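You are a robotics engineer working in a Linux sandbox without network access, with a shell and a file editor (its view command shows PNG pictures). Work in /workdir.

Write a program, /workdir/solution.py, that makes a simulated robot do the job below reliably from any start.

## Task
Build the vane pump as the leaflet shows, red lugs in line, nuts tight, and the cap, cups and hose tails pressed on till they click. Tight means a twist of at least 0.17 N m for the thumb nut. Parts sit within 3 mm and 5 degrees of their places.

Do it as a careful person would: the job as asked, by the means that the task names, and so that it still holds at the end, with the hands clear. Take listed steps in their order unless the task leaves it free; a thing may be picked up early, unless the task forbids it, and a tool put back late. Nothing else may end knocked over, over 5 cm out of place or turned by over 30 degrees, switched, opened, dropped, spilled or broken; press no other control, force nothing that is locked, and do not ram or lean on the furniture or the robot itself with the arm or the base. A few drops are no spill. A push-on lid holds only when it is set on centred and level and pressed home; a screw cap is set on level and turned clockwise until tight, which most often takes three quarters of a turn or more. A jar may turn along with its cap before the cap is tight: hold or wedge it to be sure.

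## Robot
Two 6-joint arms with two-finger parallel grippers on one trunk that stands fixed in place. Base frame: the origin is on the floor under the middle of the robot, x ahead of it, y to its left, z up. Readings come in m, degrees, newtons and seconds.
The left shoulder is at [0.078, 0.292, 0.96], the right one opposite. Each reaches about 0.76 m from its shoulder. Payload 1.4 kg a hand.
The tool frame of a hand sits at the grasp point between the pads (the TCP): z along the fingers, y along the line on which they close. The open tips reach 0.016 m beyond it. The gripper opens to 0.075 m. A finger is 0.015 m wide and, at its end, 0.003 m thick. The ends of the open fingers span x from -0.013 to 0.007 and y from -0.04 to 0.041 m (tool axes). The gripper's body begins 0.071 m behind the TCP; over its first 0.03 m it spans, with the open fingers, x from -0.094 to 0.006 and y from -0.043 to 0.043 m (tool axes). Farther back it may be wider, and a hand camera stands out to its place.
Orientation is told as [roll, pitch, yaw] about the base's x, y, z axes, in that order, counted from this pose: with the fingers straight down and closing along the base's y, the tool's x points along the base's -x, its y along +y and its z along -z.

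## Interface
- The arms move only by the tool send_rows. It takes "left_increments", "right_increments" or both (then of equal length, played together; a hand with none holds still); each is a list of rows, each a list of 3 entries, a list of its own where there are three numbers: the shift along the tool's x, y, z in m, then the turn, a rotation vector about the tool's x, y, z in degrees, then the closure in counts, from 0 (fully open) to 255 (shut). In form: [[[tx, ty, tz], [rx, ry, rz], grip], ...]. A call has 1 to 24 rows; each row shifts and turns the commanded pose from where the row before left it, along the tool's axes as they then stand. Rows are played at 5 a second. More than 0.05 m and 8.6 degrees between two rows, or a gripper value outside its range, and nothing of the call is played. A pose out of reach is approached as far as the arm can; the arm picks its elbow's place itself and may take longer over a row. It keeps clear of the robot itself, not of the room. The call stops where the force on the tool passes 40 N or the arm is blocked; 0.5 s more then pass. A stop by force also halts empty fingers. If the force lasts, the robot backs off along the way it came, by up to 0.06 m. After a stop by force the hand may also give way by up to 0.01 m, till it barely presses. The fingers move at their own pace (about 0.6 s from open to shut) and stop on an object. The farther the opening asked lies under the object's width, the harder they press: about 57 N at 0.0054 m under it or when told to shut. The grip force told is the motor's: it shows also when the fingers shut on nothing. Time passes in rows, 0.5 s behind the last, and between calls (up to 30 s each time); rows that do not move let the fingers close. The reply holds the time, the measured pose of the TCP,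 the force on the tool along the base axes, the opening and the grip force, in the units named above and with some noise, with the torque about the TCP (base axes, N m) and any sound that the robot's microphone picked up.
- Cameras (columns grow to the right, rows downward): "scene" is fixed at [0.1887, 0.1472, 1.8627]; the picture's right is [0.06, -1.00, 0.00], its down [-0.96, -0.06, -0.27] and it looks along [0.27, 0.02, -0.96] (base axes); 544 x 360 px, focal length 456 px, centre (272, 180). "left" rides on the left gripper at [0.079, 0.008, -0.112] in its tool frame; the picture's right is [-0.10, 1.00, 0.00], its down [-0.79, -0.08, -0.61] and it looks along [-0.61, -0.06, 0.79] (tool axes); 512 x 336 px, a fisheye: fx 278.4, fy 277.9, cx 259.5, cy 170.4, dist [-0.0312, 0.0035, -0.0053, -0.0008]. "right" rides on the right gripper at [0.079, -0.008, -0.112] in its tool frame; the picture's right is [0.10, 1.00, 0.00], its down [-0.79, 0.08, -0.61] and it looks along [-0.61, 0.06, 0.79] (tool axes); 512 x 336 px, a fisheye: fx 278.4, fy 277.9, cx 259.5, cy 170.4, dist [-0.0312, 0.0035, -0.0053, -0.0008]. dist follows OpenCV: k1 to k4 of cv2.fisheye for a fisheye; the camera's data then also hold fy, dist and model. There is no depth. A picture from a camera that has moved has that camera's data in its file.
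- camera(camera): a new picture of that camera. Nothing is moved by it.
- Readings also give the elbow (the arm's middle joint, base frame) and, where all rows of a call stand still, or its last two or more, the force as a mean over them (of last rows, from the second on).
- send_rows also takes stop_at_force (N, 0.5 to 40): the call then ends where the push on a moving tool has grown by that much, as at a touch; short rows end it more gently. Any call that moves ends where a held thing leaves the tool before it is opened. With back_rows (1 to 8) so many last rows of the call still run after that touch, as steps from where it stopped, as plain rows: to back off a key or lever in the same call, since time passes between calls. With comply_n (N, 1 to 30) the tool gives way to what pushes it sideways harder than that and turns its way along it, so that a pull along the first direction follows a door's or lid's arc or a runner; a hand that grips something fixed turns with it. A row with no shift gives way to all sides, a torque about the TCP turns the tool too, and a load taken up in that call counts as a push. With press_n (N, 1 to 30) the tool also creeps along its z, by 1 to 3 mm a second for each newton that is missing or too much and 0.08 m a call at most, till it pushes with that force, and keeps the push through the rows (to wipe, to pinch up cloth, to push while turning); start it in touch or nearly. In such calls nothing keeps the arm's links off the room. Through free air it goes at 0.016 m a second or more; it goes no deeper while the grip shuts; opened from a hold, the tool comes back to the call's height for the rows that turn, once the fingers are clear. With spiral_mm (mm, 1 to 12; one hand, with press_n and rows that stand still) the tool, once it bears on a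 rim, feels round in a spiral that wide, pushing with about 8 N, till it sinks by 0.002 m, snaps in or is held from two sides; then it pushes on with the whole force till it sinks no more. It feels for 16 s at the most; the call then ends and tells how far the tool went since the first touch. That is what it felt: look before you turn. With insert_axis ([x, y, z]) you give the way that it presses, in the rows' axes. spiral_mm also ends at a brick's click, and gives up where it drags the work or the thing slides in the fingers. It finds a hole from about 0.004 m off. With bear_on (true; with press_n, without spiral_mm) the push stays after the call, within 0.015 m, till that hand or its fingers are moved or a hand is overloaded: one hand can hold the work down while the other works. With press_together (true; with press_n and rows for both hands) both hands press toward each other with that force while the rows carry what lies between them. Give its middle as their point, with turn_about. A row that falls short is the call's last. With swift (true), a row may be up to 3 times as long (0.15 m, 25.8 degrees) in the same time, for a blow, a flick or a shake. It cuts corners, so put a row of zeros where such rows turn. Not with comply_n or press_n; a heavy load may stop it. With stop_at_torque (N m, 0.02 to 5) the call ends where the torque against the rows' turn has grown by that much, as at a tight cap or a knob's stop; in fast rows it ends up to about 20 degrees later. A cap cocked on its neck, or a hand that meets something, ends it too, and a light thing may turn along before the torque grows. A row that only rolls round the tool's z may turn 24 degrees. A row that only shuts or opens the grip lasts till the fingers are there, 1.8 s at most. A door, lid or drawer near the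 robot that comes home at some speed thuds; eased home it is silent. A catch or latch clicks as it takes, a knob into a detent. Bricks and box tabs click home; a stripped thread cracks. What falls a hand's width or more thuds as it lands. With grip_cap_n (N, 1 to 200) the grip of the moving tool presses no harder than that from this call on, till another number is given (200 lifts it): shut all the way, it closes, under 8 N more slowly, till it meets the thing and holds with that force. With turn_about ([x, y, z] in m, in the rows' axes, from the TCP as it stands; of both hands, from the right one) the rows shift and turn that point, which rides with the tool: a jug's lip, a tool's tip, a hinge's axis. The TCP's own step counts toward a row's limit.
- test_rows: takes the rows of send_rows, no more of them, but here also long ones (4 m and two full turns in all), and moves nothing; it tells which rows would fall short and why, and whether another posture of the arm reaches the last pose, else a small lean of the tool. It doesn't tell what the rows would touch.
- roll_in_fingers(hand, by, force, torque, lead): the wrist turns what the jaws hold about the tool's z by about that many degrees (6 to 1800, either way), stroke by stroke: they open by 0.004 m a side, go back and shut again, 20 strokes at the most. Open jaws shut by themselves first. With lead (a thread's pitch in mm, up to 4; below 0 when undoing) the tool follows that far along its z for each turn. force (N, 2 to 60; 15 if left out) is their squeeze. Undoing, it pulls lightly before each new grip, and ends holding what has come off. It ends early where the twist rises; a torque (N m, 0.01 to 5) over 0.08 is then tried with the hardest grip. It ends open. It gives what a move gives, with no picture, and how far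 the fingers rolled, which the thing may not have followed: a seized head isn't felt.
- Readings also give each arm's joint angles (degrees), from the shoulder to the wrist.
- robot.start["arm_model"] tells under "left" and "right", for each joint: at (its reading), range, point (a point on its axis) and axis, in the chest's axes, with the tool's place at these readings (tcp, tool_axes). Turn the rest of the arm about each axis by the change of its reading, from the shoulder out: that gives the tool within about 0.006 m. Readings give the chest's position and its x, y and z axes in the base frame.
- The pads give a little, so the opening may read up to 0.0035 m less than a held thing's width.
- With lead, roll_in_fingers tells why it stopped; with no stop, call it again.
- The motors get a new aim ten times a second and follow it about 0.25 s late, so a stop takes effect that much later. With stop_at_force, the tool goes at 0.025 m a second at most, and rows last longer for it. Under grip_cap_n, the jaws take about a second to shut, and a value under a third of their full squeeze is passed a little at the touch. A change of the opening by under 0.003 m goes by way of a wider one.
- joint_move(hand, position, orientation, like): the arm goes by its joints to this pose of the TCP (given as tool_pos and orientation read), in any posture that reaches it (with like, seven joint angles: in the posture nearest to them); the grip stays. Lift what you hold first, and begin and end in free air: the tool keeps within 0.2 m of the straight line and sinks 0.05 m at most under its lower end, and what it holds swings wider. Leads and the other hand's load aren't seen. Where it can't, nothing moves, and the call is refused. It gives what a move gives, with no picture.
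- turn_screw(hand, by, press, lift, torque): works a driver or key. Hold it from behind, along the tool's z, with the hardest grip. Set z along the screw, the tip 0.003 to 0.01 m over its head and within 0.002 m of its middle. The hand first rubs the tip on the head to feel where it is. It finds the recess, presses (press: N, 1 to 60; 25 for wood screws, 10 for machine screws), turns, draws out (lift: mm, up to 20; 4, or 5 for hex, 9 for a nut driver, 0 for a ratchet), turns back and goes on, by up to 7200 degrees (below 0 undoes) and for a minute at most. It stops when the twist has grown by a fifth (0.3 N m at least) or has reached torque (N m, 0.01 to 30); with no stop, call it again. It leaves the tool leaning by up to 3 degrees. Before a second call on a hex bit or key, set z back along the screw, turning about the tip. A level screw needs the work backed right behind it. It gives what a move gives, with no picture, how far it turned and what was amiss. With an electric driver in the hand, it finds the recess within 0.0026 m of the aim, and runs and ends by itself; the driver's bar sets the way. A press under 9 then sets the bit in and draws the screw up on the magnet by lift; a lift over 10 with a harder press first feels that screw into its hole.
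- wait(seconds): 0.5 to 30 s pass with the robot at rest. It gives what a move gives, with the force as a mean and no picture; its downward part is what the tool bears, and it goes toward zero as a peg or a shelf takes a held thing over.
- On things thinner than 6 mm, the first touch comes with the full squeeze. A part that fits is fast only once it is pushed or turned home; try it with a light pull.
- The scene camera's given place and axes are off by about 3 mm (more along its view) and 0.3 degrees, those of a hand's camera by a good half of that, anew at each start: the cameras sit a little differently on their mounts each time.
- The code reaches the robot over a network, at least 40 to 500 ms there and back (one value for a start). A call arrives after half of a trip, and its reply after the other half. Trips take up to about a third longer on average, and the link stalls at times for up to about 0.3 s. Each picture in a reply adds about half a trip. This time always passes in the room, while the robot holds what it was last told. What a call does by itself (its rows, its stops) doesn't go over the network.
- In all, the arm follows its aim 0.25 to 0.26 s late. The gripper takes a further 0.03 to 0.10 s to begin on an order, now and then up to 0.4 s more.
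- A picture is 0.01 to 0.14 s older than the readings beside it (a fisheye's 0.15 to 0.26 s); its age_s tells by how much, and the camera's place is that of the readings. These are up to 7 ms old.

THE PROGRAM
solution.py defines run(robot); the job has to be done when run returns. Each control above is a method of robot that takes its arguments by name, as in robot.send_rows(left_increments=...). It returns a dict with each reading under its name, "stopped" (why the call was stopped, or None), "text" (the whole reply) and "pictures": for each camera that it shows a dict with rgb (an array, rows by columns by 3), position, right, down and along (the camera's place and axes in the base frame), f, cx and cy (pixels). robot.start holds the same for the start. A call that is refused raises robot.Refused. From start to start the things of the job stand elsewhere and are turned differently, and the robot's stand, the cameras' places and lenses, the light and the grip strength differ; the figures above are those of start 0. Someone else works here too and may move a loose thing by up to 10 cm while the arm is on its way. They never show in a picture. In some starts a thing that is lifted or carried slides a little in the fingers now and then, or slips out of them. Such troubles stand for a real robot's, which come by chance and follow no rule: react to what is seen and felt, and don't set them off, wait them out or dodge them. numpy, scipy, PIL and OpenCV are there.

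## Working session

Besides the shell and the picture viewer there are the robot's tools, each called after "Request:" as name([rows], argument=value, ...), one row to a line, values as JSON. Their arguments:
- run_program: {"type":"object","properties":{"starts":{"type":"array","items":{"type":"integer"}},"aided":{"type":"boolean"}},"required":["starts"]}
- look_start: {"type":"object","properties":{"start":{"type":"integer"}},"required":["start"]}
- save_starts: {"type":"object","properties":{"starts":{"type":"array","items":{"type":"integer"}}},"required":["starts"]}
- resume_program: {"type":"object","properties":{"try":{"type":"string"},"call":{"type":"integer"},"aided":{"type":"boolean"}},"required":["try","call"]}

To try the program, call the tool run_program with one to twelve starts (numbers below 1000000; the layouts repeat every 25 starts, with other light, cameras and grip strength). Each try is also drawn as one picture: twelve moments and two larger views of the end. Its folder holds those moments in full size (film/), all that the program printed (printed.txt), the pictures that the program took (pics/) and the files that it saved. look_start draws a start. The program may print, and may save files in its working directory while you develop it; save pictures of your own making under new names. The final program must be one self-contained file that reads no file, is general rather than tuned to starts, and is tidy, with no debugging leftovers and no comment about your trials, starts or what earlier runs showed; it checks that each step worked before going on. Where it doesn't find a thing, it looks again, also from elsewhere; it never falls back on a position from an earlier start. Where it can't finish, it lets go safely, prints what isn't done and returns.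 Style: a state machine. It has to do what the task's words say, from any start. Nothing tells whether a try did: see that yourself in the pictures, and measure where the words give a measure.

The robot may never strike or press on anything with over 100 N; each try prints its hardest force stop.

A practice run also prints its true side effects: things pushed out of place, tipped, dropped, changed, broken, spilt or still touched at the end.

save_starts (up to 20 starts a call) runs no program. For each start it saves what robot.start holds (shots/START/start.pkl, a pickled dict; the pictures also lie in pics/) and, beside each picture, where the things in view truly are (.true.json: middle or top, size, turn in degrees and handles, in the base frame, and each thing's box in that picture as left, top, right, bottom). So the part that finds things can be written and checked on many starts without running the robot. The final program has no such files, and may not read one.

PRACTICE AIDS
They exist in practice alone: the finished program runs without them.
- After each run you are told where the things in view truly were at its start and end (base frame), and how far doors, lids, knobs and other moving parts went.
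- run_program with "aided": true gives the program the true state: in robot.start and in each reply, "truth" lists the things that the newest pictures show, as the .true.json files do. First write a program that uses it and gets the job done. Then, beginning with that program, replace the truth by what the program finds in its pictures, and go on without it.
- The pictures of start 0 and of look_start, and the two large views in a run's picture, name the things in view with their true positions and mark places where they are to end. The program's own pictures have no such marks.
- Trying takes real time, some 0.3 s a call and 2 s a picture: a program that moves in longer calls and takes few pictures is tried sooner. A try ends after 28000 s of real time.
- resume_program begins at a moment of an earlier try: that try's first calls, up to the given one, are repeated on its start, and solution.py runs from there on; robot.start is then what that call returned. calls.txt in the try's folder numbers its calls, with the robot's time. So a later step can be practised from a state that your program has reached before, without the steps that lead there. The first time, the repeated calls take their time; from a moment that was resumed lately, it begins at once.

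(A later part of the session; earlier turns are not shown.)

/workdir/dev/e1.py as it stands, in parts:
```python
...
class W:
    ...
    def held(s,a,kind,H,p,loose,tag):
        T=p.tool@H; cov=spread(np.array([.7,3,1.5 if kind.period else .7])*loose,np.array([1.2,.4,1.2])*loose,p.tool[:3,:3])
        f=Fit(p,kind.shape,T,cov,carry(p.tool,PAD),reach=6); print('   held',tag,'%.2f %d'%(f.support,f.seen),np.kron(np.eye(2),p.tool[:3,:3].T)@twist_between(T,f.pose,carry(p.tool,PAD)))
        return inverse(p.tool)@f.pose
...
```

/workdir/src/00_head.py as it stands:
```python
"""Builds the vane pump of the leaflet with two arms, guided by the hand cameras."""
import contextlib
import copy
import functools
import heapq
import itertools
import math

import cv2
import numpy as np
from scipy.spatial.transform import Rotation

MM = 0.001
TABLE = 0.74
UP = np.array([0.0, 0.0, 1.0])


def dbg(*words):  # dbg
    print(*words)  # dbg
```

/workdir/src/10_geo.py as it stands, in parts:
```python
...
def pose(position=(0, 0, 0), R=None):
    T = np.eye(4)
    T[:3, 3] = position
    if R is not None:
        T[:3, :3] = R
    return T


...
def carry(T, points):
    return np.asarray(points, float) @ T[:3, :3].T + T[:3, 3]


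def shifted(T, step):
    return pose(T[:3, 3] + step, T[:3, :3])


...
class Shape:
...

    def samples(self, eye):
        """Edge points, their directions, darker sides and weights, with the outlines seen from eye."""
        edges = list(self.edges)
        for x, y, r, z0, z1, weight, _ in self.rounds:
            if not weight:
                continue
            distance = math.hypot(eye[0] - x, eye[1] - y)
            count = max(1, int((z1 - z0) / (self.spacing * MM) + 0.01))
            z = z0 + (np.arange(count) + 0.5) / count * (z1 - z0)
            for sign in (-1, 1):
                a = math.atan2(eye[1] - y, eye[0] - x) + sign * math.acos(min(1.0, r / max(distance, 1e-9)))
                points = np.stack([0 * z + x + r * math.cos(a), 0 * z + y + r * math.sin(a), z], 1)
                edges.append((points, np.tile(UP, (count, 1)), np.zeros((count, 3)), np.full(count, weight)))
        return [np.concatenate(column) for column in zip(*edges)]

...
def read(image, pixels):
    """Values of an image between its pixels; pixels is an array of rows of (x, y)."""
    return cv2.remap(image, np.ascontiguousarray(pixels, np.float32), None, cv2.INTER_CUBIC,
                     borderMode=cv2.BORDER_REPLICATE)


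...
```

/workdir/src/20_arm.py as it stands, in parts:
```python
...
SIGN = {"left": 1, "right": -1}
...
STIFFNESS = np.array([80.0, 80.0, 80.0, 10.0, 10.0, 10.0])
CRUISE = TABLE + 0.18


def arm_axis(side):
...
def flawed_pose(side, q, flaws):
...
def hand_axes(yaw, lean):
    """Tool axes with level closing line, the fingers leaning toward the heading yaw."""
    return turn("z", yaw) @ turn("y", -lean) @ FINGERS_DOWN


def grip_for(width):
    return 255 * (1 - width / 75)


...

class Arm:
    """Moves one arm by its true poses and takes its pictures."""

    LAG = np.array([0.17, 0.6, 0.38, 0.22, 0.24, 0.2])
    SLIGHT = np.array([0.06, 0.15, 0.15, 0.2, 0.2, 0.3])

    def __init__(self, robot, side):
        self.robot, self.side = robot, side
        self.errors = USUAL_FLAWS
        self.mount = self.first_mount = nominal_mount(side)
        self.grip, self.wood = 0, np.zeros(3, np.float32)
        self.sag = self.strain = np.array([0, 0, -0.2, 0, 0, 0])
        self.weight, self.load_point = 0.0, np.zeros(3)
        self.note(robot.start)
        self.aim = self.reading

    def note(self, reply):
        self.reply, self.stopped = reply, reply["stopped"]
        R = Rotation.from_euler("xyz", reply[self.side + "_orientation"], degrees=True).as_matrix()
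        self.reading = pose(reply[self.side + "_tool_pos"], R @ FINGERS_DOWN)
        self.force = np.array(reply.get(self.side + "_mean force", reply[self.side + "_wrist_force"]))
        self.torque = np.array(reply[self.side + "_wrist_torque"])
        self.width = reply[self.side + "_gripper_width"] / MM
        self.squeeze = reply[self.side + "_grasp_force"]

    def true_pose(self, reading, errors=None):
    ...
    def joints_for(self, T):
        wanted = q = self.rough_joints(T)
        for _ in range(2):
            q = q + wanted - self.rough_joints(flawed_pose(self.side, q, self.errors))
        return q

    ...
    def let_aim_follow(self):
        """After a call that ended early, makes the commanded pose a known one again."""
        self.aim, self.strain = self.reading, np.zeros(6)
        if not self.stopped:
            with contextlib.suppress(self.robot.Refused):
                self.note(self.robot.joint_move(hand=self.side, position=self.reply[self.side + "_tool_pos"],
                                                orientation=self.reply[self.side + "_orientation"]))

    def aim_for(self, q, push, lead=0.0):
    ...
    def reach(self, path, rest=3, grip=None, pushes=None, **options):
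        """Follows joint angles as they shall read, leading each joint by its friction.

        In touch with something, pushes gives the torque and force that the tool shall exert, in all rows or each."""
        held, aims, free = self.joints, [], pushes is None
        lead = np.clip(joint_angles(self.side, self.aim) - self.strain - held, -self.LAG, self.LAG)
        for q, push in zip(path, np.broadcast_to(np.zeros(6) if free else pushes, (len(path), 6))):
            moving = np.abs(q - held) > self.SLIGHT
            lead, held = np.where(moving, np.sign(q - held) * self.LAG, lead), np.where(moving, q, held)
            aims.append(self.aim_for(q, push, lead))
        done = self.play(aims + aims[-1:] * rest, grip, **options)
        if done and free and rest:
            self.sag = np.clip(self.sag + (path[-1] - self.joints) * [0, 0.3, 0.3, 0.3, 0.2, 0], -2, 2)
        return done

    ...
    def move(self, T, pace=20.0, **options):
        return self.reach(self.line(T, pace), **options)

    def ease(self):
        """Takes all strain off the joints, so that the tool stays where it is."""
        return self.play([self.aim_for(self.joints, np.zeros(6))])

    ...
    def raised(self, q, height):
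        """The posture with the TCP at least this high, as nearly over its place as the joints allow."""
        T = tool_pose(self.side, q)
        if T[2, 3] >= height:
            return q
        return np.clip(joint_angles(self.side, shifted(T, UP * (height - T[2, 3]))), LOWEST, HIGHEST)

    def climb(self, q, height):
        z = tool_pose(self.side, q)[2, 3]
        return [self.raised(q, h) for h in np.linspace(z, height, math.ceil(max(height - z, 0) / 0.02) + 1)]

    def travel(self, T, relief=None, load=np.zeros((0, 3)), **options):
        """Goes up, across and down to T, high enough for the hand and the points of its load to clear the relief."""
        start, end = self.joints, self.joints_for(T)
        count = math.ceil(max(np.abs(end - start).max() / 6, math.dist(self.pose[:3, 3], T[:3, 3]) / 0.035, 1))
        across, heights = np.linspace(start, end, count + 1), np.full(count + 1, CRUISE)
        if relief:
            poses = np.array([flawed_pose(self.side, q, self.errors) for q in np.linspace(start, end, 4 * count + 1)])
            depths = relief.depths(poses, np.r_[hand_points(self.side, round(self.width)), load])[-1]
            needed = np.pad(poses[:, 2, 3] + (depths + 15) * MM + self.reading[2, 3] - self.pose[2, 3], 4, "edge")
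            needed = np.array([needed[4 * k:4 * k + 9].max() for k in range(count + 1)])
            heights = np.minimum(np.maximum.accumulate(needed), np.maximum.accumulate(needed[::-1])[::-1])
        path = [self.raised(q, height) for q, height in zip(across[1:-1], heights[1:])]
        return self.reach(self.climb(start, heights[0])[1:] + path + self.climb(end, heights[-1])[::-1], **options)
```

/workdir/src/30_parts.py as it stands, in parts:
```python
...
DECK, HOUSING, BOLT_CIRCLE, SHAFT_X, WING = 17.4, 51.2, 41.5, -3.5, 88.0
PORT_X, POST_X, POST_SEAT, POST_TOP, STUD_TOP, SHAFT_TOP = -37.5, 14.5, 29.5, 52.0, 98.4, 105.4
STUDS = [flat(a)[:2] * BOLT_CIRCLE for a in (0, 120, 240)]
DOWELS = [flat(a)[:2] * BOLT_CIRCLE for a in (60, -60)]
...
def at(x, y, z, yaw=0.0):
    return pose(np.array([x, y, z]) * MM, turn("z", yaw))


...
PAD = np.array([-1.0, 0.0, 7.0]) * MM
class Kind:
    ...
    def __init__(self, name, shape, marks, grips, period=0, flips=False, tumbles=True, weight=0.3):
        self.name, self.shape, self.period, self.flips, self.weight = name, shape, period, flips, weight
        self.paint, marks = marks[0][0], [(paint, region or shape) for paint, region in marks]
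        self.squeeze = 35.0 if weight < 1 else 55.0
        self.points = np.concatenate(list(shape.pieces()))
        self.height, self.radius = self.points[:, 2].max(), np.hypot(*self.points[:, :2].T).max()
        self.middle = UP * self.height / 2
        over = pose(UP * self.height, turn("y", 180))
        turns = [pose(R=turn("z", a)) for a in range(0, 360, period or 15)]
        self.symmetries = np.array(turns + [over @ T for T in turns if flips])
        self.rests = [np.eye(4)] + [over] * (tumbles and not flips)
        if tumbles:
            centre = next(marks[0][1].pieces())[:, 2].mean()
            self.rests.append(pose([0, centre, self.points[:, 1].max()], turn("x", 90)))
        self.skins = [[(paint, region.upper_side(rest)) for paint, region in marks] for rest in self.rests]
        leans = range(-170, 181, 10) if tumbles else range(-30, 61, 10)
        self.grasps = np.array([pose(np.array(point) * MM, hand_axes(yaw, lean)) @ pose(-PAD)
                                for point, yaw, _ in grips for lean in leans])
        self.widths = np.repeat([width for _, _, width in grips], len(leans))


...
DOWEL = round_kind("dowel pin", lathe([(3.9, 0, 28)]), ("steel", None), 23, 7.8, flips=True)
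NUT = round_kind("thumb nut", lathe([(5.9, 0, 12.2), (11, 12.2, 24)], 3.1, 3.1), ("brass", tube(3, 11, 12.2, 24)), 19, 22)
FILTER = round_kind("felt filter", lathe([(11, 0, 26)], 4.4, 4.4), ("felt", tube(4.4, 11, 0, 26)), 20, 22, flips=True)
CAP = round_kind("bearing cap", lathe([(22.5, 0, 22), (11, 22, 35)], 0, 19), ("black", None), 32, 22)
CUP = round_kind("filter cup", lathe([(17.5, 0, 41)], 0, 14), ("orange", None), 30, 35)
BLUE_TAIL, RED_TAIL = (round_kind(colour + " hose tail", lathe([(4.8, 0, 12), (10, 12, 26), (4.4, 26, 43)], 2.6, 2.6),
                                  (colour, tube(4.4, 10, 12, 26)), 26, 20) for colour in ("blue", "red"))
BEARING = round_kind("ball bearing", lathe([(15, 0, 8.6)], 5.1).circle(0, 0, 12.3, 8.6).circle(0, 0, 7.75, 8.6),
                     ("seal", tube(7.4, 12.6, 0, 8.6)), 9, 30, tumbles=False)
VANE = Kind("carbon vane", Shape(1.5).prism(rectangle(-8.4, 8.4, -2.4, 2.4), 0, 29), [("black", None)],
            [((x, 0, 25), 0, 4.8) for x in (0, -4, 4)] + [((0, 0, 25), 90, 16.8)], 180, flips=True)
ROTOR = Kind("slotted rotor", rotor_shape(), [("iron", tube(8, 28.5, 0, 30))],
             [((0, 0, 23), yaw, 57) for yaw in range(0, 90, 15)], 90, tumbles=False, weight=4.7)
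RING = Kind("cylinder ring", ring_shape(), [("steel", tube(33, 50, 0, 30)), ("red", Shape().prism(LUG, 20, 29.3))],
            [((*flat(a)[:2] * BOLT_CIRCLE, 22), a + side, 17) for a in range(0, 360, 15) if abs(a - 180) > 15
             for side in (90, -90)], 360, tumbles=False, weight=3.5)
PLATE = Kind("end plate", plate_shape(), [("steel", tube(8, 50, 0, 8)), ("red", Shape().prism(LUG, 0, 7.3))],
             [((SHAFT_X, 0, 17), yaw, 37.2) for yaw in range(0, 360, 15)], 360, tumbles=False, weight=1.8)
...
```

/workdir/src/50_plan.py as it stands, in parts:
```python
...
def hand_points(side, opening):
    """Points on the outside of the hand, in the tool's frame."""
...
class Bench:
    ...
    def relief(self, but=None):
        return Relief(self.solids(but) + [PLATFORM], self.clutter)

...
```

```bash
cd /workdir && python - <<'E'
import re
def sub(f,a,b,n=1):
    s=open(f).read(); assert a in s,(f,a); open(f,'w').write(s.replace(a,b,n))
sub('src/00_head.py','import copy\n','import copy\nimport enum\n')
# shapes can be joined
sub('src/10_geo.py','''    def samples(self, eye):''','''    def add(self, other, T):
        """Joins another shape that stands upright at T."""
        def moved(*plan):
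            return carry(T, [*plan, 0])[:2]

        z, R = T[2, 3], T[:3, :3]
        self.rounds += [(*moved(x, y), r, z0 + z, z1 + z, side, bore and [*moved(*bore[:2]), bore[2]])
                        for x, y, r, z0, z1, side, bore in other.rounds]
        self.prisms += [(np.array([moved(*c) for c in corners]), z0 + z, z1 + z) for corners, z0, z1 in other.prisms]
        self.edges += [(carry(T, points), runs @ R.T, dark @ R.T, weights) for points, runs, dark, weights in other.edges]
        return self

    def samples(self, eye):''')
f='src/20_arm.py'
sub(f,'''class Arm:
''','''class Interrupted(Exception):
    """A move was stopped by an unexpected touch or by the loss of what the hand held."""


class Arm:
''')
sub(f,'''        self.weight, self.load_point = 0.0, np.zeros(3)
        self.note''','''        self.weight, self.load_point, self.clicked = 0.0, np.zeros(3), False
        self.note''')
sub(f,'''        self.squeeze = reply[self.side + "_grasp_force"]
''','''        self.clicked |= any(line.startswith("heard") and ("snap" in line or "click" in line)
                            for line in reply["text"].splitlines())
        self.squeeze = reply[self.side + "_grasp_force"]
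''')
sub(f,'''        self.aim, self.strain = self.reading, np.zeros(6)
        if not self.stopped:
            with contextlib.suppress(self.robot.Refused):
                self.note(self.robot.joint_move(hand=self.side, position=self.reply[self.side + "_tool_pos"],
                                                orientation=self.reply[self.side + "_orientation"]))
''','''        self.aim, self.strain, stopped = self.reading, np.zeros(6), self.stopped
        dbg("   !!", [line for line in self.reply["text"].splitlines() if not line.startswith(("left_", "right_", "chest"))])
        if "commanded pose is now the measured" not in self.reply["text"]:
            with contextlib.suppress(self.robot.Refused):
                self.note(self.robot.joint_move(hand=self.side, position=self.reply[self.side + "_tool_pos"],
                                                orientation=self.reply[self.side + "_orientation"]))
        self.stopped = stopped
''')
sub(f,'''        if done and free and rest:
''','''        if free and self.stopped:
            raise Interrupted(self.stopped)
        if done and free and rest >= 2:
''')
sub(f,'''    def ease(self):''','''    def miss(self, T):
        """How far the tool lies from T, in mm."""
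        return (self.pose - T)[:3, 3] / MM

    def settle(self, T, tolerance, tries=3):
        """Goes straight to T and corrects until the tool lies within so many mm of it."""
        beyond = np.zeros(3)
        for _ in range(tries):
            self.move(shifted(T, beyond), 10, rest=2)
            dbg("     settle", self.miss(T))
            if np.linalg.norm(self.miss(T)) < tolerance:
                return True
            beyond -= 0.3 * np.clip(self.miss(T), -4, 4) * MM
        return False

    def rise(self, height, **options):
        """Goes up by so many mm, as straight as the joints allow."""
        start, z = self.joints, self.reading[2, 3]
        return self.reach([self.raised(start, z + h * MM) for h in np.linspace(0, height, math.ceil(height / 10) + 1)[1:]],
                          **options)

    def ease(self):''')
s=open(f).read(); i=s.index('    def travel(')
s=s[:i]+'''    def travel(self, T, relief=None, load=np.zeros((0, 3)), **options):
        """Goes up, across and down to T, high enough for the hand and the points of its load to clear the relief."""
        start, end = self.joints, self.joints_for(T)
        count = math.ceil(max(np.abs(end - start).max() / 6, math.dist(self.pose[:3, 3], T[:3, 3]) / 0.035, 1))
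        across, heights = np.linspace(start, end, count + 1), np.full(count + 1, CRUISE)
        if relief:
            poses = np.array([flawed_pose(self.side, q, self.errors) for q in np.linspace(start, end, 4 * count + 1)])
            points = np.r_[hand_points(self.side, round(max(self.width, options.get("opening", 0)))), load]
            lowest = (poses[:, 2, :3] @ points.T).min(1) + poses[:, 2, 3]
            depths = np.maximum(relief.depths(poses, points)[-1], (TABLE - lowest) / MM + TALLEST_PART)
            needed = np.pad(poses[:, 2, 3] + (depths + 15) * MM + self.reading[2, 3] - self.pose[2, 3], 4, "edge")
            needed = np.array([needed[4 * k:4 * k + 9].max() for k in range(count + 1)])
            heights = np.minimum(np.maximum.accumulate(needed), np.maximum.accumulate(needed[::-1])[::-1])
        self.sag = self.sag + (self.USUAL_SAG - self.sag) * min(count / 12, 0.6)
        ascent = self.climb(start, heights[0])[1:]
        if "opening" in options:
            if ascent:
                self.reach(ascent, 0)
            ascent, options["grip"] = [], grip_for(options.pop("opening"))
        path = [self.raised(q, height) for q, height in zip(across[1:-1], heights[1:])]
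        return self.reach(ascent + path + self.climb(end, heights[-1])[::-1], **options)

    def park(self, relief=None):
        place = pose([0.27, 0.37 * SIGN[self.side], 1.0], hand_axes(10 * SIGN[self.side], 10))
        if np.linalg.norm(self.miss(place)) > 30:
            self.travel(place, relief, rest=0, opening=0)
'''
open(f,'w').write(s)
sub(f,'''    SLIGHT = np.array([0.06, 0.15, 0.15, 0.2, 0.2, 0.3])
''','''    SLIGHT = np.array([0.06, 0.15, 0.15, 0.2, 0.2, 0.3])
    USUAL_SAG = np.array([0, 0, -0.2, 0, 0, 0])
''')
sub(f,'self.sag = self.strain = np.array([0, 0, -0.2, 0, 0, 0])','self.sag = self.strain = self.USUAL_SAG')
sub(f,'CRUISE = TABLE + 0.18\n','CRUISE = TABLE + 0.18\nTALLEST_PART = 45\n')
f='src/30_parts.py'
sub(f,'''        leans = range(-170, 181, 10) if tumbles else range(-30, 61, 10)
        self.grasps = np.array([pose(np.array(point) * MM, hand_axes(yaw, lean)) @ pose(-PAD)
                                for point, yaw, _ in grips for lean in leans])
        self.widths = np.repeat([width for _, _, width in grips], len(leans))
''','''        slants = [(0, lean) for lean in (range(-170, 181, 10) if tumbles else range(-30, 41, 10))]
        slants += itertools.product((-5, 0, 5) if grips[0][2] > 2 * self.radius / MM / 3 else (0,), np.arange(45, 58, 2.5))
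        self.grasps = np.array([pose(np.array(point) * MM, hand_axes(yaw + aside, lean)) @ pose(-PAD)
                                for point, yaw, _ in grips for aside, lean in slants])
        self.widths = np.repeat([width for _, _, width in grips], len(slants))
''')
E
cat > src/35_seats.py <<'E'


# ---------------------------------------------------------------- the steps of the leaflet

class Seat:
    """A part's place on the pump and the way into it.

    On its way down the part has to find an opening at each of the heights in mouths; a peg goes into a hole, any
    other part over a post. It lands short mm beside the opening, tilted about a pivot with one of the headings in lows
    as its lowest side, and may be wiggled about the upright by twist degrees. Where the fingers cannot follow, it
    glides the last drop mm. Then it lies loose, or a thread or a click holds it."""

    def __init__(self, kind, place, mouths, tilt, short, drop, peg=False, hold=None, twist=0, pivots=None, lows=None):
        self.kind, self.place, self.tilt, self.short, self.drop = kind, place, tilt, short, drop
        self.mouths = [mouth - place[2, 3] / MM for mouth in mouths]
        self.peg, self.hold, self.twist, self.pivots, self.lows = peg, hold, twist, pivots or [place[:2, 3] / MM], lows


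LID = HOUSING + 30
ROTOR_SEAT = Seat(ROTOR, at(SHAFT_X, 0, HOUSING), [SHAFT_TOP], 6, 4, 12, twist=5)
SEATS = [
    *(Seat(DOWEL, at(*hole, 39.4), [HOUSING], 8, 4, 6, peg=True) for hole in DOWELS),
    ROTOR_SEAT,
    Seat(RING, at(0, 0, HOUSING), [STUD_TOP], 6, 3, 20, twist=3, pivots=STUDS, lows=[0, 120, 240]),
    *(Seat(VANE, at(SHAFT_X, 0, HOUSING, a) @ at(19.8, 0, 0), [LID], 8, 3, 18, peg=True, twist=2, lows=[a + 125, a - 125])
      for a in (0, 90, 180, 270)),
    Seat(PLATE, at(0, 0, LID), [SHAFT_TOP, STUD_TOP], 5, 3, 5, twist=3, pivots=[(SHAFT_X, 0)]),
    *(Seat(NUT, at(*stud, LID + 8), [STUD_TOP], 8, 3, 5, hold="thread") for stud in STUDS),
    Seat(BEARING, at(SHAFT_X, 0, LID + 10.7), [SHAFT_TOP], 6, 4, 11),
    Seat(CAP, at(SHAFT_X, 0, LID + 8), [LID + 19.7], 6, 4, 0, hold="click"),
    *(Seat(FILTER, at(POST_X, y, POST_SEAT), [POST_TOP], 8, 4, 8) for y in (WING, -WING)),
    *(Seat(CUP, at(POST_X, y, 23.4), [POST_SEAT + 26, POST_SEAT], 4, 2, 0, hold="click") for y in (WING, -WING)),
    Seat(BLUE_TAIL, at(PORT_X, WING, 5.4), [DECK], 8, 5, 0, peg=True, hold="click"),
    Seat(RED_TAIL, at(PORT_X, -WING, 5.4), [DECK], 8, 5, 0, peg=True, hold="click"),
]
E
grep -n -A14 "## end plate" runs/03[2-4]*/log.txt | cut -c1-170 | head -40;  grep -n -A14 "## carbon vane" runs/03[2-4]*/log.txt | cut -c1-170 | grep -E "try|sink|done|way" | head -30; grep -E "try|turn|pull|sink" runs/035*/log.txt | cut -c1-170 | head
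```

```text
runs/034_start21/log.txt:54:## end plate 1.0 left [-18.  49.  85.  45. 100.  77.] lift 0.0 call 211 t 340.2
runs/034_start21/log.txt-55-   look hover 0.76 299 [ 0.33 -0.58 -2.15  1.75] sd [0.12 0.2  0.35]
runs/034_start21/log.txt-56-   at [-1.44  2.63  0.82]
runs/034_start21/log.txt-57-   at [-1.34  2.43  0.72]
runs/034_start21/log.txt-58-   at [-1.34  2.43  0.62]
runs/034_start21/log.txt-59-   at [-1.24  2.33  0.62]
runs/034_start21/log.txt-60-   look at 0.73 292 [-0.19  0.74 -1.99 -0.19] sd [0.11 0.16 0.23]
runs/034_start21/log.txt-61-   closed 37.2 49.7 [0.19 1.8  0.4 ]
runs/034_start21/log.txt-62-   held lifted 0.78 264 [ 0.18 -0.07 -0.14 -1.53 -0.14 -0.39]
runs/034_start21/log.txt-63-   held over 0.79 263 [ 0.09  0.09  0.07  0.08  0.05 -0.09]
runs/034_start21/log.txt-64-   pump 0.95 67 [-0.19 -0.22 -0.26 -1.18 -0.42  0.56]
runs/034_start21/log.txt-65-   q [ 35.  47.  57.  72.  80. -69.]
runs/034_start21/log.txt-66-   way 0.5 low -180
runs/034_start21/log.txt-67-saved h8 at 226
runs/034_start21/log.txt-68-   try 0 [ 1.2   0.3  -5.67  5.29] [-1.58 -0.28 -8.86  4.32] [ 1.01 -0.34 -9.59 -0.17 -0.11  0.2 ] 
runs/032_start21/log.txt-81-   way 2.4 low 157
runs/032_start21/log.txt-83-   try 0 [-2.42  1.64  1.08  7.53] [ 3.31 -0.59 -3.11  8.  ] [ 1.37  1.89 -9.75 -0.07 -0.17  0.19] 
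runs/032_start21/log.txt-84-   sink [  2.16   0.21 -14.16   0.24  -0.    -0.57] [-3.9  3.3  4.3]
runs/032_start21/log.txt-85-   sink [  2.15  -0.09 -14.13   0.53  -0.1   -0.49] [-4.2  3.1  5.3]
runs/034_start21/log.txt-11-   way 99.5 low -117
runs/034_start21/log.txt-13-   try 0 [-1.38 -2.59 -5.13  7.7 ] [ 1.86 -1.09 -5.42  7.62] [-1.21 -2.54 -9.31  0.33  0.07 -0.91] 
runs/034_start21/log.txt-14-   sink [ -1.88  -3.05 -13.75   0.05  -0.35  -0.02] [ 1.5 -1.8  5.6]
runs/034_start21/log.txt-15-   sink [ -2.01  -2.91 -13.76   0.11  -0.55  -0.11] [ 2.4 -2.   5.3]
runs/034_start21/log.txt-30-   way 2.8 low 91
runs/034_start21/log.txt-32-   try 0 [-3.24 -0.38  1.18  8.16] [3.21 1.09 0.31 7.76] [ -1.47   2.26 -10.1    0.4   -0.08   0.79] 
runs/034_start21/log.txt-33-   sink [ -1.36   2.24 -16.4   -0.21  -0.61   0.24] [-2.2  2.6  3.6]
runs/034_start21/log.txt-46-   way 5.3 low -179
runs/034_start21/log.txt-48-   try 0 [-3.02  1.99  0.17  7.8 ] [ 3.06 -1.   -6.28  7.65] [  1.34  -1.04 -10.75  -0.29   0.03  -0.05] 
runs/034_start21/log.txt-49-   sink [  0.94  -0.7  -14.7    0.05  -0.04   0.08] [-0.3 -0.8  0.7]
runs/034_start21/log.txt-50-   sink [  1.16  -1.04 -15.78   0.09  -0.21  -0.2 ] [-3.7  1.4  4.9]
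runs/034_start21/log.txt-51-   done True [  0.34  -1.05 -14.28   0.31  -0.17  -0.23] over seat 16.1
   try 0 [ 4.56 -2.   -1.83  7.44] [-11.89  -1.18  -5.2    9.31] [-9.18 -1.7  -8.64  1.63  0.09 -0.3 ] 
   try 1 [ 3.47 -0.62 -1.83  7.64] [-3.96  1.17 -1.14  8.23] [-1.51  1.39 -5.95  0.24 -0.1   0.27] 
```

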